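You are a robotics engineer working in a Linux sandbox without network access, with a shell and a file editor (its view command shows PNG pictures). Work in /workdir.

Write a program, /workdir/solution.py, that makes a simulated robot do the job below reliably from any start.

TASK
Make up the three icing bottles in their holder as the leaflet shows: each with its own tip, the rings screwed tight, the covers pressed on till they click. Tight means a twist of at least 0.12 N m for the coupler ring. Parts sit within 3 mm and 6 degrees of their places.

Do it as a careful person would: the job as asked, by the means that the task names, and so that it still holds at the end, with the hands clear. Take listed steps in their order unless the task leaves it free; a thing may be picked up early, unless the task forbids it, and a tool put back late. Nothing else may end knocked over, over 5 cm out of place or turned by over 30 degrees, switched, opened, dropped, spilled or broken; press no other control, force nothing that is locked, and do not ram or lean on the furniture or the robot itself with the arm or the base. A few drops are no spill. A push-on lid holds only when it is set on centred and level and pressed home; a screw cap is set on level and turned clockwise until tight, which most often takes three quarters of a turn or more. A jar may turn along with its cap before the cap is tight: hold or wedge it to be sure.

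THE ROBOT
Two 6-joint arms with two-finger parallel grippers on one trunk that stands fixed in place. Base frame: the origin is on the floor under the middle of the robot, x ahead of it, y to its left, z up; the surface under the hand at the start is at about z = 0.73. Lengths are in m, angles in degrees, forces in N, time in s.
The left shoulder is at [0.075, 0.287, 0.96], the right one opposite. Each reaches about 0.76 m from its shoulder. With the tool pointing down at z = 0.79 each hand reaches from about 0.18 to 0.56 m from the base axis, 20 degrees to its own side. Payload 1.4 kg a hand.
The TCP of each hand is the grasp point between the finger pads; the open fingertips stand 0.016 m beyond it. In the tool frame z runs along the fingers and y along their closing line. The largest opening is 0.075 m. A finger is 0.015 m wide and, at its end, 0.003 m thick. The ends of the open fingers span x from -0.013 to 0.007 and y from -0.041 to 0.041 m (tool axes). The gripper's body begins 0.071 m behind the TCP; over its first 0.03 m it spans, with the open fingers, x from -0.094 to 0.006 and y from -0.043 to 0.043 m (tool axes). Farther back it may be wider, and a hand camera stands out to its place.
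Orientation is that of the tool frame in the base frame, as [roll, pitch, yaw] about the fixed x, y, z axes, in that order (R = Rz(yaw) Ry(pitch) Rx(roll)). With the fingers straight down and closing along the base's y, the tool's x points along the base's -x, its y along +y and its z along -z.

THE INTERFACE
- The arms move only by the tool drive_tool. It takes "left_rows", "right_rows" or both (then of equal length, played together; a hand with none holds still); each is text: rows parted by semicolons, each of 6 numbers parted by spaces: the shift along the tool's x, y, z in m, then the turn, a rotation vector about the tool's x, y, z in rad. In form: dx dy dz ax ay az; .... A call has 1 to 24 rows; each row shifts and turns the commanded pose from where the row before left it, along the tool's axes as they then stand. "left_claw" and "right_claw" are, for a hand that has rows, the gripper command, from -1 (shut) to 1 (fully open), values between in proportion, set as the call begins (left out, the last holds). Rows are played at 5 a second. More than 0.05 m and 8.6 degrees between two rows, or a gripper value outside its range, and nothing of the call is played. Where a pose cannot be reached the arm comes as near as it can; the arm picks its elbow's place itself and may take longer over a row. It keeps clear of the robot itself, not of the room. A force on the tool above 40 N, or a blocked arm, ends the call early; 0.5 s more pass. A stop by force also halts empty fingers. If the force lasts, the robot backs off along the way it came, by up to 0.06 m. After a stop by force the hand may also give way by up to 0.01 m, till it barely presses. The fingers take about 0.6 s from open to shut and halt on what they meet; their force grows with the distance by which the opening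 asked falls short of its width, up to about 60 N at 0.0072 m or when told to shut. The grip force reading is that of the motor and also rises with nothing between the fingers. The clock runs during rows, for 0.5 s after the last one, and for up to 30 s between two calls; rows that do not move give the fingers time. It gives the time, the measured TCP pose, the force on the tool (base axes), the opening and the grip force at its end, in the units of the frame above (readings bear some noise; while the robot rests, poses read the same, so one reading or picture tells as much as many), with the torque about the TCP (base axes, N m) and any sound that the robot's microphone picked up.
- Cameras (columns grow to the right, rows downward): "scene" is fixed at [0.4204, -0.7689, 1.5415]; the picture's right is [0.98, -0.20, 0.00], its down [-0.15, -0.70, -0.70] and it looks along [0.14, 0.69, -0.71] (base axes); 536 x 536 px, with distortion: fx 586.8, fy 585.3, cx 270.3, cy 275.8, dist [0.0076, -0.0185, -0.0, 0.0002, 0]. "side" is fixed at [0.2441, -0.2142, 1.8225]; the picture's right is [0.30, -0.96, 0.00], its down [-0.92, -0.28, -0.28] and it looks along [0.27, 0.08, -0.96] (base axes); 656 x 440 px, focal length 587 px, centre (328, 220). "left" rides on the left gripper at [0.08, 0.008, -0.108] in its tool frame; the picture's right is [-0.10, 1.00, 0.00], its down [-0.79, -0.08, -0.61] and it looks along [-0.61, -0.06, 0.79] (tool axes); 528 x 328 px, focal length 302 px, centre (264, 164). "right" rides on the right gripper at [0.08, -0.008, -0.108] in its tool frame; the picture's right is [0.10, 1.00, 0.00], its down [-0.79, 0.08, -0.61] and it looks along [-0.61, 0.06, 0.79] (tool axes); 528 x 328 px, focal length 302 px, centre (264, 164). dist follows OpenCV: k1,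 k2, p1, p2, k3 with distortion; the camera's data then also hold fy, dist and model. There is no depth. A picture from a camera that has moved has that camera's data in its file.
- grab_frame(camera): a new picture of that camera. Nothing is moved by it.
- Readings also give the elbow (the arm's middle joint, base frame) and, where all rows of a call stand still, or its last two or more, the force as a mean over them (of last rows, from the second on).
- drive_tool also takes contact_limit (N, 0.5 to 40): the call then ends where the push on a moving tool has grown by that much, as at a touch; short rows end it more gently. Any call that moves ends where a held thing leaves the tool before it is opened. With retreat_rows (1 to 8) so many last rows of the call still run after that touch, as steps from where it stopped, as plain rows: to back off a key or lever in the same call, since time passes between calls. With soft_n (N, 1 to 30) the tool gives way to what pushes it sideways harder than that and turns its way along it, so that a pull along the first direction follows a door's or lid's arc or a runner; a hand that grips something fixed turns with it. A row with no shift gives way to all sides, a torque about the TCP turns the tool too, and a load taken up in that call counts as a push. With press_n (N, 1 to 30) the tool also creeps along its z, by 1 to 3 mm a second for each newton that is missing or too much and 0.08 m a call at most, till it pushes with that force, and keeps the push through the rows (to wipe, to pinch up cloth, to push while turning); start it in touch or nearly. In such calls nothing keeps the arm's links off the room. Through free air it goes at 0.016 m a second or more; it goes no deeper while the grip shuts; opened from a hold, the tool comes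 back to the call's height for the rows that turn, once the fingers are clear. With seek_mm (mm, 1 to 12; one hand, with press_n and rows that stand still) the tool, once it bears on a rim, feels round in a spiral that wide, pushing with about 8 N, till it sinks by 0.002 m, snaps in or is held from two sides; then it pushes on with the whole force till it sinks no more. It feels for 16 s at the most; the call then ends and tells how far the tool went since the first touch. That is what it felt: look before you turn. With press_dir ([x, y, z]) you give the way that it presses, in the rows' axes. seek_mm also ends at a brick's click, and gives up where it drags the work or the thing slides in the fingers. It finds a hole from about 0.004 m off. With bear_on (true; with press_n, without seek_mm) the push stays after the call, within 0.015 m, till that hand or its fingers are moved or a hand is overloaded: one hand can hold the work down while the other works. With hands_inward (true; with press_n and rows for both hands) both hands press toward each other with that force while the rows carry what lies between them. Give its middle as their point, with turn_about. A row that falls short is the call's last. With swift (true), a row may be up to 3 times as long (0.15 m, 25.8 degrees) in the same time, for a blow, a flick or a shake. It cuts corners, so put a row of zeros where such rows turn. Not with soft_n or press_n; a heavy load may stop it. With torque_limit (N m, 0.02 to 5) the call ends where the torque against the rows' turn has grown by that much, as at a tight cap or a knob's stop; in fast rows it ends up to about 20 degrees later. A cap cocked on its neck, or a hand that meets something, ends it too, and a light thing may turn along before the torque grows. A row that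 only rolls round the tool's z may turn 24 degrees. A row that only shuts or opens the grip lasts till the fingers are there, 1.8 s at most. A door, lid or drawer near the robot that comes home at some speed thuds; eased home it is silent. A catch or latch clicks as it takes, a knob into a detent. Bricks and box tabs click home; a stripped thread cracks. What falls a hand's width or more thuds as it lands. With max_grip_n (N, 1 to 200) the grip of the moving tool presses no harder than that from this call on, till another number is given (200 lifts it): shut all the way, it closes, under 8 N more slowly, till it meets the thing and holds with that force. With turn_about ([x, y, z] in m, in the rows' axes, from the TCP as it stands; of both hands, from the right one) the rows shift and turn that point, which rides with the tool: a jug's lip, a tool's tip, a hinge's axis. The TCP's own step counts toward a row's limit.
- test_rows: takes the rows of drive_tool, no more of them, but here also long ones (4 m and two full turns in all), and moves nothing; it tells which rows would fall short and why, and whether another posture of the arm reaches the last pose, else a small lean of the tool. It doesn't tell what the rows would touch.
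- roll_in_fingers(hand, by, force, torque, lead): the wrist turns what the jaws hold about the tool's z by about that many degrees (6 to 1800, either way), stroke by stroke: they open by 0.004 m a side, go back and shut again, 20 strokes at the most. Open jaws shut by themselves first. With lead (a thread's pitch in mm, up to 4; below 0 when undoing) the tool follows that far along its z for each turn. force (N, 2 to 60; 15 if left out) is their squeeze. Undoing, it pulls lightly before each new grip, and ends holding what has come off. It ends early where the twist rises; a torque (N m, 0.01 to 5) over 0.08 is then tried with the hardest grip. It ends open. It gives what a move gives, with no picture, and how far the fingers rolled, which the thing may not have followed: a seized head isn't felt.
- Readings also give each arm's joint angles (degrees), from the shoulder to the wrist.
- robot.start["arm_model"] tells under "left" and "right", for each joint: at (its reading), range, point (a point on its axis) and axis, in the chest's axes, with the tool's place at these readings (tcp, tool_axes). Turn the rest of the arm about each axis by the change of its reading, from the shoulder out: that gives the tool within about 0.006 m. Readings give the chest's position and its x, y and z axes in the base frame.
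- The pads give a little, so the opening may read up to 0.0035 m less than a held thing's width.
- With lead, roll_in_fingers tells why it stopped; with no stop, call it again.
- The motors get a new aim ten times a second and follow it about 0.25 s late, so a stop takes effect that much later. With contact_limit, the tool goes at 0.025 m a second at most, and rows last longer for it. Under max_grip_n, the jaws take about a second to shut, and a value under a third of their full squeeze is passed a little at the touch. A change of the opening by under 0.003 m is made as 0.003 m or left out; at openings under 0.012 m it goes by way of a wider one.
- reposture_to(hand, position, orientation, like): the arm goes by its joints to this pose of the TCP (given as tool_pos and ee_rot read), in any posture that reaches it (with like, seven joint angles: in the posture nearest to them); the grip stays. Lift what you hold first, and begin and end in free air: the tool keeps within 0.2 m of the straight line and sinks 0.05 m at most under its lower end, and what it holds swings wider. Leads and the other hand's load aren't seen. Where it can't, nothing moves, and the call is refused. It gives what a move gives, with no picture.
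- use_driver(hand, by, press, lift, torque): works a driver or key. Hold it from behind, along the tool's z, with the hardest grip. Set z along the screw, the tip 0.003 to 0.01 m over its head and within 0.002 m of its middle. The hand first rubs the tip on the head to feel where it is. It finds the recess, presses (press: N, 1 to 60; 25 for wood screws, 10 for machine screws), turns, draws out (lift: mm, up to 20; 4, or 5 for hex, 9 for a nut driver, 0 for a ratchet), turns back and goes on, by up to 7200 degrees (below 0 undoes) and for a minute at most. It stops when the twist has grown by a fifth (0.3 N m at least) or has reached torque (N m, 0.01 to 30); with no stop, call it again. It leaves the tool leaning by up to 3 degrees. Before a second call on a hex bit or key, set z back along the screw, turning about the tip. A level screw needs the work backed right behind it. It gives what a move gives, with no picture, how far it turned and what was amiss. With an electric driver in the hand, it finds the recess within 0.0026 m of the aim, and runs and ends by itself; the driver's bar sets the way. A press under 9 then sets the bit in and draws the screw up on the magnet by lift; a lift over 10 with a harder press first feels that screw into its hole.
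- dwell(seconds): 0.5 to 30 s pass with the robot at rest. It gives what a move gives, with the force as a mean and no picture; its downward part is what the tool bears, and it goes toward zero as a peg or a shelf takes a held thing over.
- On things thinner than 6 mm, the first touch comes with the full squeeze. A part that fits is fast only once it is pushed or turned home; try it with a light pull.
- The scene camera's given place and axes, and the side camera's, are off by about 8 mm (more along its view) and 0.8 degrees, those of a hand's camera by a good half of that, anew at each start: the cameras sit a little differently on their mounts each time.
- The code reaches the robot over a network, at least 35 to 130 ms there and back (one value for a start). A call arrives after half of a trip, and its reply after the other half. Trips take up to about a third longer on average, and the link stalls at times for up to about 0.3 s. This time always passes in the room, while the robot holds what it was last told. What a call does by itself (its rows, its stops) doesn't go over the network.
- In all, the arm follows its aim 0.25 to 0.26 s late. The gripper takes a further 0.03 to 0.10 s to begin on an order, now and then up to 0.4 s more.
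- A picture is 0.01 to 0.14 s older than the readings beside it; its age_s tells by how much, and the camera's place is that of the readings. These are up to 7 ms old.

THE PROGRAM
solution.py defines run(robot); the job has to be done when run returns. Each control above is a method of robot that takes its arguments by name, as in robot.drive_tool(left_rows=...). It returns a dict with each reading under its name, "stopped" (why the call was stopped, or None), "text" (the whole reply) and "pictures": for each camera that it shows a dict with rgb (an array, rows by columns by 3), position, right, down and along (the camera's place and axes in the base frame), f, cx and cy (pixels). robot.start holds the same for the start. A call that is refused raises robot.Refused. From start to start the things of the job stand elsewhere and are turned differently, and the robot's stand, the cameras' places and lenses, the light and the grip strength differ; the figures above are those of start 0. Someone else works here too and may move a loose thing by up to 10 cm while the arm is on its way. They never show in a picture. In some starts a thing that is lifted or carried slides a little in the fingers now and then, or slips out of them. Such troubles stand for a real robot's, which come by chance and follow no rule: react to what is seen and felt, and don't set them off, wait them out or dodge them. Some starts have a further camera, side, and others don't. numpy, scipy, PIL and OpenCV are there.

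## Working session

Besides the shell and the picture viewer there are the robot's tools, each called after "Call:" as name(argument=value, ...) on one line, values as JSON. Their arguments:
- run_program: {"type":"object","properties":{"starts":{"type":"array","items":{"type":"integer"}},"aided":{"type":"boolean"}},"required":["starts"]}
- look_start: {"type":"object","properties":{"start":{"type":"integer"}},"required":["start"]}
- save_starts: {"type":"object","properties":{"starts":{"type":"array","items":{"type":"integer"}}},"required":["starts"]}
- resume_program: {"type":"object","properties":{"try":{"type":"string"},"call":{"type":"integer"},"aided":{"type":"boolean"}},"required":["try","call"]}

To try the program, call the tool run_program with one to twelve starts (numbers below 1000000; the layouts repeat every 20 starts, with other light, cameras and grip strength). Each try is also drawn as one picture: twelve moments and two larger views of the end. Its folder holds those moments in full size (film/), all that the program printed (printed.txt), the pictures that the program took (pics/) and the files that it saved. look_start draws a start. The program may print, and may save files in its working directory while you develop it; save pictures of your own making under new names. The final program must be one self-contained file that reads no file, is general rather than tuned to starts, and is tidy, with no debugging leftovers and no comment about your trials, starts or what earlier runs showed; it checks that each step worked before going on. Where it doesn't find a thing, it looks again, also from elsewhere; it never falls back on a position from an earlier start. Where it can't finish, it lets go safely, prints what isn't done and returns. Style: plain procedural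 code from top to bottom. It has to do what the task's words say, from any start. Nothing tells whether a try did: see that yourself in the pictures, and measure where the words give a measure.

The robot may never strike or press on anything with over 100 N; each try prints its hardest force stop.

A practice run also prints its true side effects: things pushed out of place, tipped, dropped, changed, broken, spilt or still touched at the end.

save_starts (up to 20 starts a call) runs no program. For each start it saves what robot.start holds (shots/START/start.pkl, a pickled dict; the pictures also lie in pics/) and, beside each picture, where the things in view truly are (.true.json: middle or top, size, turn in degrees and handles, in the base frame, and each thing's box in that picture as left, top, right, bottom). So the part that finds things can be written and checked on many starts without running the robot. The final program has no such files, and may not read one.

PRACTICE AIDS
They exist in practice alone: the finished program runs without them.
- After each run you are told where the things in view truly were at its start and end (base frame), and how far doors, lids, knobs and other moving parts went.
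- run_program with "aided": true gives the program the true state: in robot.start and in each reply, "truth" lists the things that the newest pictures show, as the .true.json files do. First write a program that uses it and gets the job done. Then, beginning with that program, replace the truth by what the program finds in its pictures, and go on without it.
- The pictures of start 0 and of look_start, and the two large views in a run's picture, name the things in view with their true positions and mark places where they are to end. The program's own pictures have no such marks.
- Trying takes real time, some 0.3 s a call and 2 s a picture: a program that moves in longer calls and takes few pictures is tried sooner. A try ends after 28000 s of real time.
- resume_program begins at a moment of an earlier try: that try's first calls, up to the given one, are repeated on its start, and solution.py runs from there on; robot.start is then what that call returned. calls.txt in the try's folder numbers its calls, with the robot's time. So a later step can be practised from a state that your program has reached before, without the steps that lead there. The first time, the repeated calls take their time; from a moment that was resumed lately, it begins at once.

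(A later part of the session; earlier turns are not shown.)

```bash
cd /workdir; ls; ls src w; wc -l src/*; cat mk.sh; cat src/a_model.py
```

```text
__pycache__
mk.sh
pics
runs
shots
solution.py
src
start0
w
src:
a_model.py
b_filter.py
c_move.py
d_plan.py
dev.py
exp1.py
exp2.py
run1.py
run2.py
run3.py

w:
ba.py
base0.py
cal.pkl
cat.py
dry.py
kin.py
leaf.png
lg.sh
lib.py
m.png
m1.png
mont.py
scene0.png
scene12.png
scene18.png
scene6.png
side.png
t1.py
t2.py
t3.py
t4.py
t5.py
t6.py
t7.py
t8.py
t9.py
truth.py
vis0.py
vs.pkl
vs2.pkl
  176 src/a_model.py
  335 src/b_filter.py
  209 src/c_move.py
  130 src/d_plan.py
   60 src/dev.py
   24 src/exp1.py
   81 src/exp2.py
    9 src/run1.py
   17 src/run2.py
    7 src/run3.py
 1048 total
#!/bin/bash
cd /workdir/src; cat "$@" > ../solution.py; python3 -m py_compile ../solution.py
"""Make up three icing bottles in their holder.

The hand cameras match outlines of the known parts to the edges in their pictures. One filter
holds where every part is and how far each arm truly lies from its readings.
"""
import itertools

import cv2
import numpy as np
from scipy.spatial.transform import Rotation

HANDS = ("left", "right")
UP = np.array([0.0, 0.0, 1.0])

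# ---------------------------------------------------------------- shapes (mm)

# Turned parts: (height, half flat side, radius, is a visible line), from the foot up the outside.
PROFILES = {
    "bottle": [(0, 13.6, 0, 0), (0, 13.6, 8.1, 0), (71.3, 13.6, 8.1, 1), (79.5, 13.6, 8.1, 0),
               (86.5, 0, 17, 0), (86.6, 0, 14.2, 0), (98.8, 0, 14.2, 0), (98.8, 0, 10, 0),
               (108, 0, 9, 0), (110.2, 0, 7.8, 0), (110.2, 0, 5.7, 1), (100, 0, 5.7, 0)],
    "tip": [(0, 0, 0, 0), (0, 0, 14.2, 0), (1.5, 0, 14.2, 0), (1.5, 0, 12.6, 0),
            (10, 0, 11.7, 0), (42, 0, 3.8, 0), (42, 0, 0, 0)],
    "ring": [(0, 0, 15.5, 0), (0, 0, 18.8, 0), (13.1, 0, 18.8, 0), (16, 0, 17.2, 0),
             (16, 0, 12.8, 1), (13, 0, 12.8, 0)],
    "cover": [(0, 0, 0, 0), (0, 0, 10.1, 0), (16, 0, 10.1, 0), (20, 0, 7.5, 0), (20, 0, 0, 0)],
}
HOLDER = (42, 128, 45)  # half depth, half length, height
POCKET_PITCH, POCKET_HALF, POCKET_FLOOR = 82, 23.2, 9
DOT_RADIUS, DOT_HEIGHT = 10, 23.2
BOARD = (119, 369, 8)
# A finger's outline in the tool frame: (x, distance out from its pad, z).
FINGER = np.array([(-39, 0, -24.6), (-6.9, 0, 14.4), (5, 0, 16), (5.9, 2.7, 16),
                   (6, 7.6, -11.5), (6.3, 20.5, -42.9)])
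# Balls that hold each kind: (height of the centre, radius).
BALLS = {"holder": (23, 137), "bottle": (55, 63), "tip": (20, 26), "ring": (8, 21),
         "cover": (10, 16), "hand": (-60, 130)}


# ---------------------------------------------------------------- poses

def pose(position=(0, 0, 0), turn=(0, 0, 0)):
    """The 4x4 pose of a position and a rotation vector or matrix."""
    out = np.eye(4)
    out[:3, :3] = turn if np.ndim(turn) == 2 else cv2.Rodrigues(np.array(turn, float))[0]
    out[:3, 3] = position
    return out


def inverse(a):
    return pose(-a[:3, 3] @ a[:3, :3], a[:3, :3].T)


def carry(a, points):
    return np.asarray(points) @ a[:3, :3].T + a[:3, 3]


def nudged(a, twist):
    """Pose a, shifted and turned about its own origin along the base axes."""
    return pose(a[:3, 3] + twist[:3], pose(turn=twist[3:])[:3, :3] @ a[:3, :3])


def gap(a, b):
    """The twist that nudges pose a to pose b."""
    turn = Rotation.from_matrix(b[:3, :3] @ a[:3, :3].T).as_rotvec()
    return np.r_[b[:3, 3] - a[:3, 3], turn]


def raised(a, height):
    return pose(UP * height) @ a


def spun(degrees):
    return pose(turn=UP * np.radians(degrees))


def tool_at(position, yaw, tilt):
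    """A tool that heads along yaw, its fingers tilted forward from straight down (degrees)."""
    down = pose(turn=(0, np.pi - np.radians(tilt), 0))
    return pose(position) @ spun(yaw) @ down


def heading(a):
    return np.degrees(np.arctan2(-a[0, 1], a[1, 1]))


def lean(a):
    return np.degrees(np.arccos(np.clip(a[2, 2], -1, 1)))


def norm(a):
    return np.linalg.norm(a, axis=-1)


# ---------------------------------------------------------------- outlines and solids

def turned_mesh(kind, sides=48):
    angle = (np.arange(sides) + 0.5) * 2 * np.pi / sides
    circle = np.c_[np.cos(angle), np.sin(angle)]
    return np.array([np.c_[flat * np.sign(circle) + radius * circle, np.full(sides, z)]
                     for z, flat, radius, _ in PROFILES[kind]])


MESHES = {kind: turned_mesh(kind) for kind in PROFILES}


def rectangle(y, half_x, half_y, z):
    return np.array([(sx * half_x, y + sy * half_y, z)
                     for sx, sy in ((-1, -1), (1, -1), (1, 1), (-1, 1))], float)


def outline(thing, eye):
    """Both ends of the lines that a thing may show to an eye, in its own frame (mm)."""
    kind = thing["kind"]
    if kind in PROFILES:
        here = MESHES[kind]
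        beside = np.roll(here, -1, 1)
        normal = np.cross(beside[1:] - here[:-1], here[1:] - beside[:-1])
        middle = (here[1:] + here[:-1] + beside[1:] + beside[:-1]) / 4
        facing = (normal * (eye - middle)).sum(2) > 0
        marked = np.array([row[3] for row in PROFILES[kind][1:-1]], bool)[:, None]
        along = facing != np.roll(facing, 1, 1)
        around = (facing[1:] != facing[:-1]) | (marked & facing[1:])
        return (np.r_[here[:-1][along], here[1:-1][around]],
                np.r_[here[1:][along], beside[1:-1][around]])
    if kind == "hand":
        fingers = [(FINGER + (0, thing["width"] * 500, 0)) * (1, side, 1) for side in (-1, 1)]
        return np.vstack([f[:-1] for f in fingers]), np.vstack([f[1:] for f in fingers])
    if kind == "board":
        start = rectangle(0, *BOARD)
        end = np.roll(start, -1, 0)
        middle = (start + end)[:, :2] / 2
        near = (middle * (eye[:2] - middle)).sum(1) > 0
        drop = np.outer(near, UP * BOARD[2])
        return start - drop, end - drop
    loops = [rectangle(0, *HOLDER[:2], 0), rectangle(0, *HOLDER)]
    angle = np.arange(24) * np.pi / 12
    for y in (-POCKET_PITCH, 0, POCKET_PITCH):
        loops.append(rectangle(y, POCKET_HALF, POCKET_HALF, HOLDER[2]))
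        loops.append(np.c_[np.full(24, -HOLDER[0] - 0.3), y + DOT_RADIUS * np.cos(angle),
                           DOT_HEIGHT + DOT_RADIUS * np.sin(angle)])
    return (np.vstack(loops + loops[:1]),
            np.vstack([np.roll(loop, -1, 0) for loop in loops] + loops[1:2]))


def least(*values):
    return np.min(np.broadcast_arrays(*values), axis=0)


def depth_inside(thing, points):
    """About how deep points of a thing's own frame lie in it; negative outside (mm)."""
    kind = thing["kind"]
    x, y, z = np.abs(points[..., 0]), np.abs(points[..., 1]), points[..., 2]
    if kind == "hand":
        x, out = points[..., 0], y - thing["width"] * 500
        thick = np.interp(z, (-60, -43, -11.5, 16), (27, 22, 8, 3))
        finger = least(out, thick - out, 6.5 - x, 16.5 - z, z + 75, (x + 20 - 0.85 * z) * 0.76,
                       x + 90)
        rack = least(8 - x, x + 94, np.maximum(45, thing["width"] * 500 + 27) - y, -52 - z, z + 101)
        wrist = least(40 - np.hypot(x + 45, y), -100 - z, z + 250)
        stalk = least(7 - np.hypot(y, z + 108), x, 80 - x)
        camera = 24 - np.sqrt((x - 86) ** 2 + y ** 2 + (z + 116) ** 2)
        return np.max([finger, rack, wrist, stalk, camera], axis=0)
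    if kind == "board":
        return least(BOARD[0] - x, BOARD[1] - y, BOARD[2] - z)
    if kind == "holder":
        pocket = np.maximum(x, np.minimum(y, np.abs(y - POCKET_PITCH))) - POCKET_HALF
        return least(HOLDER[0] - x, HOLDER[1] - y, z, HOLDER[2] - z,
                     np.maximum(pocket, POCKET_FLOOR - z))
    rows = np.array(PROFILES[kind], float)
    side = rows[1:np.argmax(rows[:, 0]) + 1]
    heights = side[:, 0] + np.arange(len(side)) * 1e-3
    flat, radius = np.interp(z, heights, side[:, 1]), np.interp(z, heights, side[:, 2])
    wall = radius - np.hypot(np.maximum(x - flat, 0), np.maximum(y - flat, 0))
    hole = np.hypot(x, y) - rows[-1, 2] if kind == "ring" else np.inf
    return least(wall, z, heights[-1] - z, hole)
```

```bash
cd /workdir; cat src/b_filter.py
```

```text
# ---------------------------------------------------------------- the arms

JOINTS = [0, 1, 3, 4, 5, 6]  # the third entry of the readings is no joint


def arm_chain(hand, angles):
    """The tool pose at these joint angles, and its twist for a radian of each joint."""
    moved, points, axes = hand["chest"], [], []
    for point, axis, change in zip(hand["points"], hand["axes"], np.radians(angles - hand["zero"])):
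        points.append(carry(moved, point))
        axes.append(moved[:3, :3] @ axis)
        turn = pose(turn=axis * change)
        turn[:3, 3] = point - turn[:3, :3] @ point
        moved = moved @ turn
    tool = moved @ hand["tool"]
    return tool, np.r_[np.cross(axes, tool[:3, 3] - np.array(points)).T, np.array(axes).T]


def solve_arm(hand, goal, angles=None, bend=25):
    """Joint angles that put the tool at the goal with the elbow bent at least so far, or None."""
    angles = hand["zero"] if angles is None else angles
    low, high = hand["limits"].T.copy()
    low[2] = bend
    for _ in range(20):
        tool, jacobian = arm_chain(hand, angles)
        miss = gap(tool, goal)
        if norm(miss[:3]) < 3e-4 and norm(miss[3:]) < 2e-3:
            return angles
        step = np.linalg.solve(jacobian.T @ jacobian + 1e-5 * np.eye(6), jacobian.T @ miss)
        step *= min(1, 0.4 / np.abs(step).max())
        angles = np.clip(angles + np.degrees(step), low, high)
    return None


def error_terms(hand, angles):
    """How the unknowns of an arm twist its tool: joint zeros, wrist, stand and passing play."""
    tool, jacobian = arm_chain(hand, angles)
    return np.hstack([jacobian, np.kron(np.eye(2), tool[:3, :3]), np.eye(6), np.eye(6)])


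# ---------------------------------------------------------------- the filter

def spread(shift, turn):
    """Variances of a pose from its spread in mm and in degrees, each one value or three."""
    return np.r_[np.ones(3) * shift / 1000, np.ones(3) * np.radians(turn)] ** 2


PLAY = spread(0.9, 0.25)
ARM_DOUBT = np.r_[np.radians([0.6, 0.7, 0.7, 1.3, 1.3, 1.3]) ** 2,
                  spread(3, (1.2, 1.2, 2.5)), spread(4, 0.5), PLAY]


def add_frame(world, variances, **frame):
    """Enter a hand, camera or thing, with its unknowns, in the filter."""
    size = len(world["doubt"])
    frame["slots"] = np.arange(size, size + len(variances))
    world["doubt"] = np.pad(world["doubt"], (0, len(variances)))
    world["doubt"][frame["slots"], frame["slots"]] = variances
    world["frames"].append(frame)
    return frame


def attach(world, thing, parent, link, variances):
    """Say anew where a thing is on its parent (None for the base), and how surely."""
    thing.update(parent=parent, link=link, known=True)
    slots = thing["slots"]
    world["doubt"][slots] = world["doubt"][:, slots] = 0
    world["doubt"][slots, slots] = variances


def loosen(world, thing, variances):
    world["doubt"][thing["slots"], thing["slots"]] += variances


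def where(frame):
    """The best guess of a frame's true pose."""
    if frame["kind"] == "hand":
        return nudged(frame["read"], frame["terms"] @ frame["errors"])
    return frame["link"] if frame["parent"] is None else where(frame["parent"]) @ frame["link"]


def sensitivity(world, frame):
    """The twist of a frame about the base origin for a unit of each unknown."""
    out = np.zeros((6, len(world["doubt"])))
    while frame is not None:
        at = where(frame)
        is_hand = frame["kind"] == "hand"
        own = frame["terms"] if is_hand else np.kron(np.eye(2), at[:3, :3])
        out[:, frame["slots"]] = np.r_[own[:3] + np.cross(at[:3, 3], own[3:].T).T, own[3:]]
        frame = None if is_hand else frame["parent"]
    return out


def correct(world, change):
    for frame in world["frames"]:
        step = change[frame["slots"]]
        if frame["kind"] == "hand":
            frame["errors"] = frame["errors"] + step
        else:
            frame["link"] = frame["link"] @ pose(step[:3], step[3:])


def snapshot(world):
    return [dict(frame) for frame in world["frames"]], world["doubt"].copy()


def restore(world, saved):
    for frame, old in zip(world["frames"], saved[0]):
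        frame.update(old)
    world["doubt"] = saved[1].copy()


def known_things(world):
    return [frame for frame in world["frames"] if frame.get("known")]


# ---------------------------------------------------------------- pictures

CHANNELS = np.float32([[0.33, 0.33, 0.33], [1, -1, 0], [0.5, 0.5, -1]]).T


def camera_pose(picture):
    axes = np.array([picture["right"], picture["down"], picture["along"]]).T
    return pose(picture["position"], Rotation.from_matrix(axes).as_matrix())


def make_view(picture, camera):
    smooth = cv2.GaussianBlur(picture["rgb"].astype(np.float32), (0, 0), 0.6)
    return {"camera": camera, "image": smooth, "focal": picture["f"],
            "centre": np.array([picture["cx"], picture["cy"]]) - 0.5}


def project(view, eye, points):
    local = carry(inverse(eye), points)
    return local[..., :2] / np.maximum(local[..., 2:], 1e-3) * view["focal"] + view["centre"]


def in_picture(view, pixels):
    size = view["image"].shape[1::-1]
    return ((pixels > 2) & (pixels < np.subtract(size, 3))).all(-1)


def hidden(world, eye, points, own=None):
    """Which points are covered, seen from the eye, by the known things or by a hand."""
    covered = np.zeros(len(points), bool)
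    length = norm(eye[:3, 3] - points)
    ray = (eye[:3, 3] - points) / length[:, None]
    for thing in known_things(world) + [world[name] for name in HANDS]:
        if thing["kind"] == "board" or (thing is own and thing["kind"] == "hand"):
            continue
        at = where(thing)
        height, radius = np.array(BALLS[thing["kind"]]) / 1000
        offset = carry(at, UP * height) - points
        nearest = (offset * ray).sum(1)
        half = np.sqrt(np.maximum(radius ** 2 - norm(offset) ** 2 + nearest ** 2, 0))
        first, last = np.maximum(nearest - half, 0.001), np.minimum(nearest + half, length - 0.04)
        test = np.flatnonzero((first < last) & ~covered)
        steps = np.linspace(0, 1, min(60, int(radius / 0.0012))) ** 1.5
        along = first[test, None] + (last - first)[test, None] * steps
        inside = carry(inverse(at), points[test, None] + along[..., None] * ray[test, None])
        margin = 0.15 if thing is own else -0.8 if thing["kind"] == "hand" else 0
        covered[test] = depth_inside(thing, inside * 1000).max(1, initial=-9) > margin
    return covered


def outline_points(view, eye, thing, at, spacing=2.5):
    """Points and directions along a thing's outline, about evenly spaced in the picture."""
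    start, end = (carry(at, ends / 1000)
                  for ends in outline(thing, carry(inverse(at), eye[:3, 3]) * 1000))
    length = norm(project(view, eye, start) - project(view, eye, end))
    length = np.minimum(length, norm(end - start) * (400 if thing["kind"] == "board" else 5000))
    total = np.r_[0, np.cumsum(length)]
    marks = np.arange(spacing / 2, total[-1], spacing)
    line = np.searchsorted(total, marks) - 1
    run = (end - start)[line]
    points = start[line] + run * ((marks - total[line]) / length[line])[:, None]
    return points, run / norm(run)[:, None]


def visible_outline(world, view, thing):
    """The part of a thing's outline that the picture should show, in the thing's own frame."""
    eye, at = where(view["camera"]), where(thing)
    points, runs = outline_points(view, eye, thing, at)
    keep = in_picture(view, project(view, eye, points)) & (carry(inverse(eye), points)[:, 2] > 0.04)
    keep[keep] = ~hidden(world, eye, points[keep], thing)
    return carry(inverse(at), points[keep]), runs[keep] @ at[:3, :3]


def pixels_and_normals(view, eye, points, runs):
    pixels = project(view, eye, points)
    along = project(view, eye, points + runs * 1e-4) - pixels
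    along /= norm(along)[..., None] + 1e-12
    return pixels, along[..., ::-1] * (-1, 1)


def nearest_edges(view, pixels, normals, reach):
    """For each pixel, how far along its normal the likeliest edge lies, and how clear it is."""
    far = np.ceil(2.5 * reach) + 1
    steps = np.arange(-far, far + 0.1, 0.5)
    colours = 0
    for aside in (-1, 0, 1):
        spots = pixels + aside * normals[:, ::-1] * (1, -1)
        spots = (spots[:, None] + steps[:, None] * normals[:, None]).astype(np.float32)
        colours = colours + cv2.remap(view["image"], spots, None, cv2.INTER_LINEAR,
                                      borderMode=cv2.BORDER_REPLICATE) / 3
    slope = norm((colours[:, 2:] - colours[:, :-2]) @ CHANNELS)
    contrast = (slope / (colours[:, 1:-1].mean(2) + 25))[:, 1:-1] ** 2
    before, here, after = slope[:, :-2], slope[:, 1:-1], slope[:, 2:]
    clear = contrast / (contrast + 0.06 ** 2) * ((here >= after) & (here > before))
    offset = steps[2:-2] + 0.25 * np.clip(
        (before - after) / np.minimum(before - 2 * here + after, -1e-6), -1, 1)
    best = np.arange(len(pixels)), (clear * np.exp(-0.5 * (offset / reach) ** 2)).argmax(1)
    return offset[best], clear[best]


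def outline_slack(eye, points, pixels):
    """How far, as a twist, an outline may mislead: blur makes a thing seem nearer or farther."""
    middle = points.mean(0)
    about = np.eye(6)
    about[:3, 3:] = np.cross(np.eye(3), middle)
    size = norm(pixels - pixels.mean(0)).mean()
    ray = np.r_[middle - eye[:3, 3], 0, 0, 0] * (0.006 + 0.45 / size)
    turn = 0.15 + 20 / size
    return about @ np.diag(spread(0.15, turn)) @ about.T + np.outer(ray, ray)


def measure(world, view, thing, fit, first_reach):
    """Find the edges near a thing's outline, and how they depend on the filter's unknowns."""
    eye, at = where(view["camera"]), where(thing)
    points, runs = carry(at, fit["shown"][0]), fit["shown"][1] @ at[:3, :3].T
    points = points + fit["off"][:3] + np.cross(fit["off"][3:], points)
    pixels, normals = pixels_and_normals(view, eye, points, runs)
    local = carry(inverse(eye), points)
    pull = normals * view["focal"] / local[:, 2:]
    pull = np.c_[pull, -(pull * local[:, :2]).sum(1) / local[:, 2]] @ eye[:3, :3].T
    rows = np.c_[pull, np.cross(points, pull)]
    twist = sensitivity(world, thing) - sensitivity(world, view["camera"])
    slack = outline_slack(eye, points, pixels) * (thing["kind"] != "hand")
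    unsure = np.sqrt(((rows @ (twist @ world["doubt"] @ twist.T + slack)) * rows).sum(1).mean())
    reach = max(1, 0.7 * fit["reach"]) if "reach" in fit else np.clip(unsure, 1.5, first_reach)
    offset, clear = nearest_edges(view, pixels, normals, reach)
    fit.update(rows=rows, twist=twist, slack=slack, reach=reach, clear=clear,
               offset=offset + rows @ fit["off"], share=np.mean(clear * np.exp(-0.5 * offset ** 2)))


def match(world, view, things, guess=None, rounds=7):
    """Update the filter so that these things' outlines lie on the picture's edges.

    Gives for each thing that is in sight the share of its outline that does, and its length.
    """
    prior, total = world["doubt"], np.zeros(len(world["doubt"]))
    if guess is not None:
        correct(world, guess)
        total += guess
    fits = {thing["name"]: {"off": np.zeros(6)} for thing in things}
    for turn in range(rounds):
        seen = {}
        for thing in things:
            fit = fits[thing["name"]]
            if turn % 3 == 0:
                fit["shown"] = visible_outline(world, view, thing)
            if len(fit["shown"][0]) >= 8:
                measure(world, view, thing, fit, 7 if guess is None else 3)
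                seen[thing["name"]] = fit
        step = np.zeros_like(total)
        for _ in range(3):
            weight, push = np.zeros_like(prior), np.zeros_like(total)
            for fit in seen.values():
                rows, twist, reach = fit["rows"], fit["twist"], fit["reach"]
                miss = (fit["offset"] - rows @ (twist @ step + fit["off"])) / reach
                weighted = rows.T * fit["clear"] / (1 + 2 * miss ** 2) ** 2 / (1.2 * reach) ** 2
                weighted = np.linalg.solve(np.eye(6) + weighted @ rows @ fit["slack"], weighted)
                fit["weighted"] = weighted
                weight += twist.T @ (weighted @ rows) @ twist
                push += twist.T @ (weighted @ fit["offset"])
            gain = np.linalg.solve(np.eye(len(prior)) + prior @ weight, prior)
            step = gain @ (push + weight @ total) - total
            for fit in seen.values():
                left = fit["offset"] - fit["rows"] @ (fit["twist"] @ step)
                fit["off"] = fit["slack"] @ (fit["weighted"] @ left)
        correct(world, step)
        total += step
    world["doubt"] = (gain + gain.T) / 2
    return {name: (fit["share"], len(fit["offset"])) for name, fit in seen.items()}


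def edge_map(view, blur):
    """How strongly each pixel's edge runs, by doubled direction."""
    across, down = (cv2.Sobel(view["image"], cv2.CV_32F, *axis) / 8 @ CHANNELS
                    for axis in ((1, 0), (0, 1)))
    xx, yy, xy = (across ** 2).sum(2), (down ** 2).sum(2), (across * down).sum(2)
    scale = xx + yy + (0.05 * (view["image"].mean(2) + 25)) ** 2
    return cv2.GaussianBlur(np.dstack([xx - yy, 2 * xy]) / scale[..., None], (0, 0), blur)


def read_map(image, pixels):
    column = np.clip(np.rint(pixels[..., 0]), 0, image.shape[1] - 1).astype(int)
    row = np.clip(np.rint(pixels[..., 1]), 0, image.shape[0] - 1).astype(int)
    return image[row, column]


def edge_scores(view, edges, eye, points, runs, shifts):
    """How well an outline meets the edges for each of many shifts in space."""
    normals = pixels_and_normals(view, eye, points, runs)[1]
    doubled = np.c_[normals[:, 0] ** 2 - normals[:, 1] ** 2, 2 * normals.prod(1)]
    pixels = project(view, eye, points + shifts.reshape(len(shifts), -1, 3))
    return ((read_map(edges, pixels) * doubled).sum(2) * in_picture(view, pixels)).mean(1)


def grid(*ranges):
    return np.array(list(itertools.product(*ranges)), float)


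def rough_guess(world, view, things, edges=None):
    """A change of the unknowns that brings these things, moving as one, near their edges."""
    eye = where(view["camera"])
    shown = [(where(thing), *visible_outline(world, view, thing)) for thing in things]
    points = np.vstack([carry(at, local) for at, local, _ in shown])
    runs = np.vstack([along @ at[:3, :3].T for at, _, along in shown])
    if len(points) < 8:
        return None
    some = slice(None, None, len(points) // 250 + 1)
    points, runs = points[some], runs[some]
    twist = sensitivity(world, things[0]) - sensitivity(world, view["camera"])
    doubt = twist @ world["doubt"] @ twist.T + 1e-12 * np.eye(6)
    chance, middle, spreads = np.random.default_rng(0), np.zeros(6), doubt * 2
    for blur in (5, 4, 3, 2, 1.5):
        tried = chance.multivariate_normal(middle, spreads, 1000, check_valid="ignore")
        shifts = tried[:, None, :3] + np.cross(tried[:, None, 3:], points)
        scores = edge_scores(view, edge_map(view, blur), eye, points, runs, shifts)
        best = tried[np.argsort(scores)[-25:]]
        middle, spreads = best.mean(0), np.cov(best.T) + 0.1 * spreads
    return world["doubt"] @ twist.T @ np.linalg.solve(doubt, middle)
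```

```bash
cd /workdir; cat src/c_move.py
```

```text
# ---------------------------------------------------------------- readings and moves

class Trouble(Exception):
    """A step that could not be done."""


def new_world(robot):
    """The filter with both hands and their cameras, as the robot starts."""
    start = robot.start
    world = {"robot": robot, "frames": [], "doubt": np.zeros((0, 0))}
    for name in HANDS:
        model = start["arm_model"][name]
        axes = np.array(model["axis"], float)[JOINTS]
        limits = np.array(model["range"], float)[JOINTS] + (6, -6)
        tool = Rotation.from_matrix(np.transpose(model["tool_axes"])).as_matrix()
        hand = world[name] = add_frame(
            world, ARM_DOUBT, kind="hand", name=name, errors=np.zeros(24), held=None, claw=1,
            chest=pose(start["chest position"], np.transpose(start["chest axes"])),
            points=np.array(model["point"])[JOINTS], axes=axes / norm(axes)[:, None],
            zero=np.array(model["at"])[JOINTS], limits=limits, tool=pose(model["tcp"], tool),
            read=read_pose(start, name), aim=read_pose(start, name))
        hand["mount"] = inverse(hand["read"]) @ camera_pose(start["pictures"][name])
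        hand["camera"] = add_frame(world, spread((3, 3, 5), 0.35), kind="camera", name=name,
                                   parent=hand, link=hand["mount"])
    take_readings(world, start)
    return world


def read_pose(reply, name):
    turn = Rotation.from_euler("xyz", reply[name + "_ee_rot"], degrees=True)
    return pose(reply[name + "_tool_pos"], turn.as_matrix())


def take_readings(world, reply):
    """Note a reply's readings; the play that was seen in an arm fades as it moves on."""
    for name in HANDS:
        hand, read = world[name], read_pose(reply, name)
        moved = gap(hand["read"], read)
        keep = np.exp(-norm(moved[:3]) / 0.1 - norm(moved[3:]) / 0.5)
        play = hand["slots"][-6:]
        world["doubt"][play] *= keep
        world["doubt"][:, play] *= keep
        world["doubt"][play, play] += (1 - keep ** 2) * PLAY
        angles = np.array(reply[name + "_joint angles"])[JOINTS]
        hand.update(read=read, angles=angles, terms=error_terms(hand, angles),
                    errors=hand["errors"] * np.r_[np.ones(18), np.full(6, keep)],
                    width=reply[name + "_width"], force=np.array(reply[name + "_ft_force"]))


def snap(world, hand):
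    """A new picture from a hand's camera."""
    picture = world["robot"].grab_frame(camera=hand["name"])["pictures"][hand["name"]]
    hand["read"] = camera_pose(picture) @ inverse(hand["mount"])
    return make_view(picture, hand["camera"])


def between(a, b, step=0.03, turn=6):
    """Poses from just after a up to b, no more than a step (m) and a turn (degrees) apart."""
    twist = gap(a, b)
    count = int(max(norm(twist[:3]) / step, np.degrees(norm(twist[3:])) / turn)) + 1
    return [nudged(a, twist * (k + 1) / count) for k in range(count)]


def play(world, hand, aims, **options):
    """Lead a hand's command through these poses; gives the last reply."""
    name = hand["name"]
    for first in range(0, len(aims), 24):
        rows = []
        for aim in aims[first:first + 24]:
            twist = gap(hand["aim"], aim).reshape(2, 3) @ hand["aim"][:3, :3]
            rows.append(" ".join(f"{value:.6f}" for value in twist.ravel()))
            hand["aim"] = aim
        reply = world["robot"].drive_tool(**{name + "_rows": "; ".join(rows)}, **options)
        take_readings(world, reply)
        reply["short"] = bool(reply["stopped"]) or "out of reach" in reply["text"]
        if reply["short"]:
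            hand["aim"] = hand["read"] if reply["stopped"] else aim_for(hand, where(hand))
        if hand["held"] and ("left the tool" in reply["text"] or hand["width"] < hand["grip"] - 0.006):
            raise Trouble("the " + hand["held"]["name"] + " slipped out")
        if reply["short"]:
            take_readings(world, world["robot"].dwell(seconds=0.5))
            break
    return reply


STIFFNESS = np.array([80, 80, 80, 10, 10, 10])  # N m for a radian of each joint
BOTTLE_WEIGHT = 2


def aim_for(hand, goal, push=0):
    """The command at which the soft arm truly holds the tool at the goal, pushing down (N)."""
    angles = solve_arm(hand, goal, hand["angles"])
    angles = hand["angles"] if angles is None else angles
    tool, jacobian = arm_chain(hand, angles)
    weight = BOTTLE_WEIGHT if hand["held"] and hand["held"]["kind"] == "bottle" else 0
    bent = arm_chain(hand, angles + np.degrees(jacobian[2] * (weight - push) / STIFFNESS))[0]
    return nudged(nudged(goal, -error_terms(hand, angles) @ hand["errors"]), gap(tool, bent))


def move(world, hand, goals, step=0.03, turn=6, push=0, **options):
    """Go in straight lines through these true poses, and come to rest."""
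    aims = [hand["aim"]]
    for goal in goals:
        aim = aim_for(hand, goal, push)
        if norm(gap(aims[-1], aim)) > 1e-4:
            aims += between(aims[-1], aim, step, turn)
    return play(world, hand, aims[1:] + aims[-1:] * 3, **options)


def settle(world, hand, goal, level=0.0007, height=0.0015):
    """Make up for the joints' friction till the tool truly stands at the goal."""
    for _ in range(12):
        miss = gap(where(hand), goal)
        if norm(miss[:2]) < level and abs(miss[2]) < height and np.degrees(norm(miss[3:])) < 0.7:
            return True
        play(world, hand, between(hand["aim"], nudged(hand["aim"], 0.7 * miss), 0.005))
    return False


def bearing(hand):
    """How far the command lies below where the tool would float (m)."""
    return aim_for(hand, where(hand))[2, 3] - hand["aim"][2, 3]


def lower(world, hand, goal, limit=0.016):
    """Go straight down in short steps till at the goal or held up; gives the height left."""
    for _ in range(60):
        miss = gap(where(hand), goal)
        if miss[2] > -0.0005 or bearing(hand) > limit:
            break
        nudge = 0.6 * miss
        nudge[2] = -0.003
        play(world, hand, between(hand["aim"], nudged(hand["aim"], nudge), 0.002))
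    return where(hand)[2, 3] - goal[2, 3]


def set_jaws(world, hand, opening, force=200):
    """Open or shut the jaws to this opening (m), squeezing with this force (N) at the most."""
    claw = float(np.clip(opening / 0.0375 - 1, -1, 1))
    return play(world, hand, [hand["aim"]], max_grip_n=force, **{hand["name"] + "_claw": claw})


def calibrate_camera(world, hand):
    """Find how a camera sits on its mount from the fingers in its picture."""
    view = snap(world, hand)
    camera = hand["camera"]
    eye = where(camera)
    points, runs = outline_points(view, eye, hand, where(hand), 5)
    shifts = grid(range(-12, 13), range(-12, 13), range(-16, 17, 2)) / 1000
    scores = edge_scores(view, edge_map(view, 1.5), eye, points, runs, -shifts @ eye[:3, :3].T)
    camera["link"] = camera["link"] @ pose(shifts[scores.argmax()])
    return overall(match(world, view, [hand]))


def overall(shares, names=None):
    """The share of all the outlines, or of the named ones, that lies on edges."""
    chosen = [shares[name] for name in shares if names is None or name in names]
    return sum(share * size for share, size in chosen) / (sum(size for _, size in chosen) + 1e-9)


def loosen_grip(world, hand, shift, turn):
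    """Allow that a held thing has slid (mm) and swung (degrees) between the pads."""
    link, slots = hand["held"]["link"], hand["held"]["slots"]
    back = link[:3, :3].T
    mapping = np.block([[back, back @ np.cross(np.eye(3), -link[:3, 3])], [0 * back, back]])
    variances = spread((shift, 0.1 * shift, shift), (0.3 * turn, turn, 0.3 * turn))
    world["doubt"][np.ix_(slots, slots)] += mapping @ np.diag(variances) @ mapping.T


def refit(world, view, saved, shares, things, widen):
    """Try a poor fit of these things anew with more doubt; it is kept if it is clearly better."""
    names, first = [thing["name"] for thing in things], snapshot(world)
    restore(world, saved)
    widen()
    widened = snapshot(world)
    guess = rough_guess(world, view, things)
    again = match(world, view, known_things(world), guess)
    if overall(again, names) > max(0.5, overall(shares, names) + 0.1):
        restore(world, widened)
        correct(world, guess)
        saved = snapshot(world)
        restore(world, widened)
        return saved, match(world, view, known_things(world), guess)
    restore(world, first)
    return saved, shares


def look(world, hand):
    """Take a picture and fit all that is known to it; gives it, and how well each thing fits."""
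    view = snap(world, hand)
    holding = [world[name] for name in HANDS if world[name]["held"]]
    for holder in holding:
        loosen_grip(world, holder, 0.4, 0.7)
    saved = snapshot(world)
    shares = match(world, view, known_things(world))
    standing = [thing for thing in known_things(world) if thing["parent"] is None]
    names = [thing["name"] for thing in standing]
    if overall(shares, names) < 0.5:
        play_slots = hand["slots"][-6:]
        def widen():
            world["doubt"][play_slots, play_slots] += 16 * PLAY
        saved, shares = refit(world, view, saved, shares, standing, widen)
    for holder in holding:
        if shares.get(holder["held"]["name"], (1,))[0] < 0.6:
            saved, shares = refit(world, view, saved, shares, [holder["held"]],
                                  lambda: loosen_grip(world, holder, 4, 8))
    return view, shares
```

```bash
cd /workdir; cat src/d_plan.py; cat src/dev.py
```

```text
# ---------------------------------------------------------------- keeping clear

def hand_points(width):
    """Points all over a hand at this opening, in the tool frame (m)."""
    z, share, side, outer = grid(np.linspace(16, -60, 12), (0, 0.3, 0.6, 1), (-1, 1), (0, 1)).T
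    thick = np.interp(z, (-60, -43, -11.5, 16), (27, 22, 8, 3))
    fingers = np.c_[6 + share * (0.85 * z - 26), side * (width * 500 + outer * thick), z]
    half = max(45, width * 500 + 27)
    rack = grid(np.linspace(-94, 8, 8), np.linspace(-half, half, 9), (-52, -100))
    camera = grid((20, 45, 68, 86, 104), (-18, 0, 18), (-134, -116, -98))
    wrist = grid((-85, -45, -5), (-40, 0, 40), (-130, -170, -210))
    return np.vstack([fingers, rack, camera, wrist]) / 1000


def other_hand(world, hand):
    return world["left" if hand["name"] == "right" else "right"]


def clearance(world, hand, points, skip=()):
    """How far these points of a hand stay from the table, the things and the other hand (m)."""
    other = other_hand(world, hand)
    gaps = [points[:, 2].min() - where(world["board"])[2, 3],
            -depth_inside(other, carry(inverse(where(other)), points) * 1000).max() / 1000 - 0.04]
    for thing in known_things(world):
        if thing["parent"] is None and thing["name"] not in skip:
            local = carry(inverse(thing["link"]), points) * 1000
            gaps.append(-depth_inside(thing, local).max() / 1000)
    return min(gaps)


def route(world, hand, goal, skip=()):
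    """Poses that lead a hand and its load to the goal, as low as is safe, or None."""
    start, points = where(hand), hand_points(hand["width"])
    if hand["held"]:
        load = MESHES[hand["held"]["kind"]][:, ::4].reshape(-1, 3) / 1000
        points = np.r_[points, carry(hand["held"]["link"], load)]
    ends = [clearance(world, hand, carry(at, points), skip) for at in (start, goal)]
    low = min(start[2, 3], goal[2, 3])
    for back, lift in grid((0, 0.06, 0.12), np.arange(0, 0.26, 0.015)):
        way = [raised(at, max(0, low + lift - at[2, 3])) for at in (start, goal)] + [goal]
        if back:
            way[:1] = [start @ pose((0, 0, -0.03))] + [pose((-back, 0, 0)) @ at for at in way[:2]]
        angles = hand["angles"]
        for at in itertools.chain(*(between(a, b, 0.012) for a, b in zip([start] + way, way))):
            need = min([0.012] + [end - 0.001 + 0.3 * norm(gap(at, stop)[:2])
                                  for end, stop in zip(ends, (start, goal))])
            if clearance(world, hand, carry(at, points), skip) < need:
                break
            angles = solve_arm(hand, at, angles, min(41, hand["angles"][2] - 3))
            if angles is None:
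                break
        else:
            return way
    return None


def travel(world, hand, goal, skip=(), **options):
    way = route(world, hand, goal, skip)
    if way is None:
        raise Trouble("no free way for the " + hand["name"] + " hand")
    return move(world, hand, way, **options)


def side(hand):
    return 1 if hand["name"] == "left" else -1


def park(world, hand):
    goal = tool_at((0.33, 0.33 * side(hand), 0.95), -15 * side(hand), 20)
    if norm(gap(where(hand), goal)) > 0.05:
        travel(world, hand, goal)


def watch(world, hand, point):
    """Bring a free hand's camera to where it sees a point from another side than its fellow."""
    theirs = point - where(other_hand(world, hand)["camera"])[:3, 3]
    around = point + grid((-0.02, 0, 0.02), (-0.02, 0, 0.02), (-0.015, 0.015))
    choices = []
    for yaw, tilt, distance in grid(range(-100, 101, 15), (20, 35, 50), (0.16, 0.2, 0.25)):
        at = tool_at(point, yaw, tilt) @ pose((0.02, 0, -distance))
        if (at[1, 3] - point[1]) * side(hand) < 0.02:
            continue
        if clearance(world, hand, carry(at, hand_points(hand["width"]))) > 0.015:
            eye = at @ hand["camera"]["link"]
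            ours = point - eye[:3, 3]
            across = abs(np.cross(ours, theirs)[2]) / norm(ours) / norm(theirs[:2])
            near = around + 0.04 * -ours / norm(ours)
            choices.append((across * np.mean(~hidden(world, eye, near)) / (0.1 + distance), at))
    for _, at in sorted(choices, key=lambda choice: -choice[0]):
        way = solve_arm(hand, at, bend=45) is not None and route(world, hand, at)
        if way:
            move(world, hand, way)
            return True
    return False


# ---------------------------------------------------------------- taking and putting

# For each kind: the tool z that lies on its axis, that point's height on it and its half width
# (mm), the squeeze (N), and how far above its seat it first meets what it is set in or on (mm).
HANDLING = {"bottle": (0, 66, 22, 30, 36), "tip": (14, 9, 13, 6, 12),
            "ring": (14, 7.5, 19, 12, 52), "cover": (14, 8, 10, 10, 16)}


def grip_pose(thing, at, yaw, tilt):
    depth, height = np.array(HANDLING[thing["kind"]][:2]) / 1000
    return tool_at(carry(at, UP * height), yaw, tilt) @ pose((0.001, 0, -depth))


def open_width(thing):
    return (2 * HANDLING[thing["kind"]][2] + 22) / 1000


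def best_grip(world, hand, thing, at, tilt, yaws, above):
    """The yaw that lets the hand reach a thing at this pose with the most room, and that room."""
    points, choices = hand_points(open_width(thing)), []
    natural = np.degrees(np.arctan2(at[1, 3] - 0.287 * side(hand), at[0, 3]))
    for yaw in yaws:
        grip = grip_pose(thing, at, yaw, tilt)
        high = carry(grip, points)
        high = high[high[:, 2] > grip[2, 3] - 0.005]
        room = min(0.015, clearance(world, hand, high, [thing["name"]]),
                   clearance(world, hand, carry(grip, points), [thing["name"], "board"]) + 0.004)
        choices.append((room - 4e-5 * abs(yaw - natural), room, yaw, grip))
    for _, room, yaw, grip in sorted(choices, key=lambda choice: -choice[0]):
        if room > 0.004 and all(solve_arm(hand, raised(grip, h), bend=45) is not None for h in (above, -0.01)):
            return yaw, room
    return None, 0


# ---- development hooks
import pickle, time, os
np.set_printoptions(linewidth=200, suppress=True, precision=1)
DEV = {"f": None, "n": 0, "truth": None, "views": [], "clock": 0, "world": None}
def log(*a):
    if DEV["f"] is None: DEV["f"] = open("log.txt", "w")
    print("[%d %.0fs]" % (DEV["n"], DEV["clock"]), *a, file=DEV["f"], flush=True)
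def mm(v): return np.round(np.asarray(v) * 1000, 1)
def tw(t): return "%s %s" % (mm(t[:3]), np.round(np.degrees(t[3:]), 1))
def show(a): return "%s yaw %.1f lean %.1f" % (mm(a[:3, 3]), heading(a), lean(a))
class Spy:
    def __init__(s, robot): s.r = robot; s.start = robot.start; s.Refused = robot.Refused; DEV["truth"] = robot.start.get("truth")
    def __getattr__(s, k):
        def call(**kw):
            DEV["n"] += 1
            r = getattr(s.r, k)(**kw)
            DEV["clock"] = r.get("clock", DEV["clock"]); DEV["reply"] = r
            if r.get("truth"): DEV["truth"] = r["truth"]
            extra = [l for l in r["text"].split("\n") if not l.startswith(("left_", "right_", "chest", "clock", "taken", "left joints", "right joints"))]
            if extra or r["stopped"]: log("REPLY", k, r["stopped"], extra)
            return r
        return call
def overlay(world, view, k=2):
    im = cv2.resize(view["image"].clip(0, 255).astype(np.uint8), None, fx=k, fy=k, interpolation=cv2.INTER_CUBIC)
    eye = where(view["camera"])
    for t in known_things(world) + [view["camera"]["parent"]]:
        for u in project(view, eye, carry(where(t), visible_outline(world, view, t)[0])):
            cv2.circle(im, (int(round((u[0] + .5) * k - .5)), int(round((u[1] + .5) * k - .5))), 1 if k > 2 else 0, (255, 0, 0) if t["kind"] != "hand" else (0, 255, 255), -1)
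    return im[::-1, ::-1]
def save_view(world, view, tag=""):
    os.makedirs("ov", exist_ok=True)
    cv2.imwrite("ov/%04d_%s_%s.jpg" % (DEV["n"], view["camera"]["name"][0], tag), overlay(world, view)[:, :, ::-1], [cv2.IMWRITE_JPEG_QUALITY, 92, cv2.IMWRITE_JPEG_SAMPLING_FACTOR, cv2.IMWRITE_JPEG_SAMPLING_FACTOR_444])
def truth_near(thing):
    word = {"holder": "holder", "bottle": "icing bottle", "tip": "piping", "ring": "ring", "cover": "cover", "board": "board"}[thing["kind"]]
    c = carry(where(thing), UP * {"holder": .023, "bottle": .0555, "tip": .021, "ring": .008, "cover": .01, "board": .004}[thing["kind"]])
    T = [t for t in DEV["truth"] or [] if word in t["name"]]
    if not T: return "no truth"
    t = min(T, key=lambda t: norm(np.array(t["centre"]) - c))
    return "est %s lean %.1f | true %s yaw %s tilt %s" % (mm(c), lean(where(thing)), t["centre"], t["yaw"], t["tilt"])
def things_from_truth(world, truth):
    count = {}
    for t in truth:
        n = t["name"]; kind = [k for w, k in (("holder", "holder"), ("board", "board"), ("icing", "bottle"), ("piping", "tip"), ("ring", "ring"), ("cover", "cover")) if w in n][0]
        count[kind] = count.get(kind, 0) + 1
        name = kind if kind in ("holder", "board") else n.split()[0] + " " + kind if kind in ("bottle", "tip") else "%s %d" % (kind, count[kind])
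        world[name] = add_frame(world, spread((.5, .5, .1), (.05, .05, .3 if kind in ("bottle", "holder", "board") else 0)), kind=kind, name=name, parent=None, known=True,
                                link=pose([*t["centre"][:2], t["foot_top_z"][0]]) @ spun(t["yaw"] + 90))
def coarse_camera(world, view):
    hand = view["camera"]["parent"]; edges = edge_map(view, 2); eye = where(view["camera"])
    P, T = [], []
    for t in known_things(world):
        p, r = visible_outline(world, view, t); P.append(carry(where(t), p)[::2]); T.append((r @ where(t)[:3, :3].T)[::2])
    P, T = np.vstack(P), np.vstack(T)
    turns = np.radians(grid(range(-8, 9), range(-8, 9), (-5, -2.5, 0, 2.5, 5)))
    sc = [edge_scores(view, edges, eye @ pose(turn=w), P, T, np.zeros((1, 3)))[0] for w in turns]
    hand["errors"] = hand["errors"].copy(); tool = where(hand)
    want = gap(tool, eye @ pose(turn=turns[np.argmax(sc)]) @ inverse(view["camera"]["link"]))
    hand["errors"][6:12] += (want.reshape(2, 3) @ tool[:3, :3]).ravel()
```

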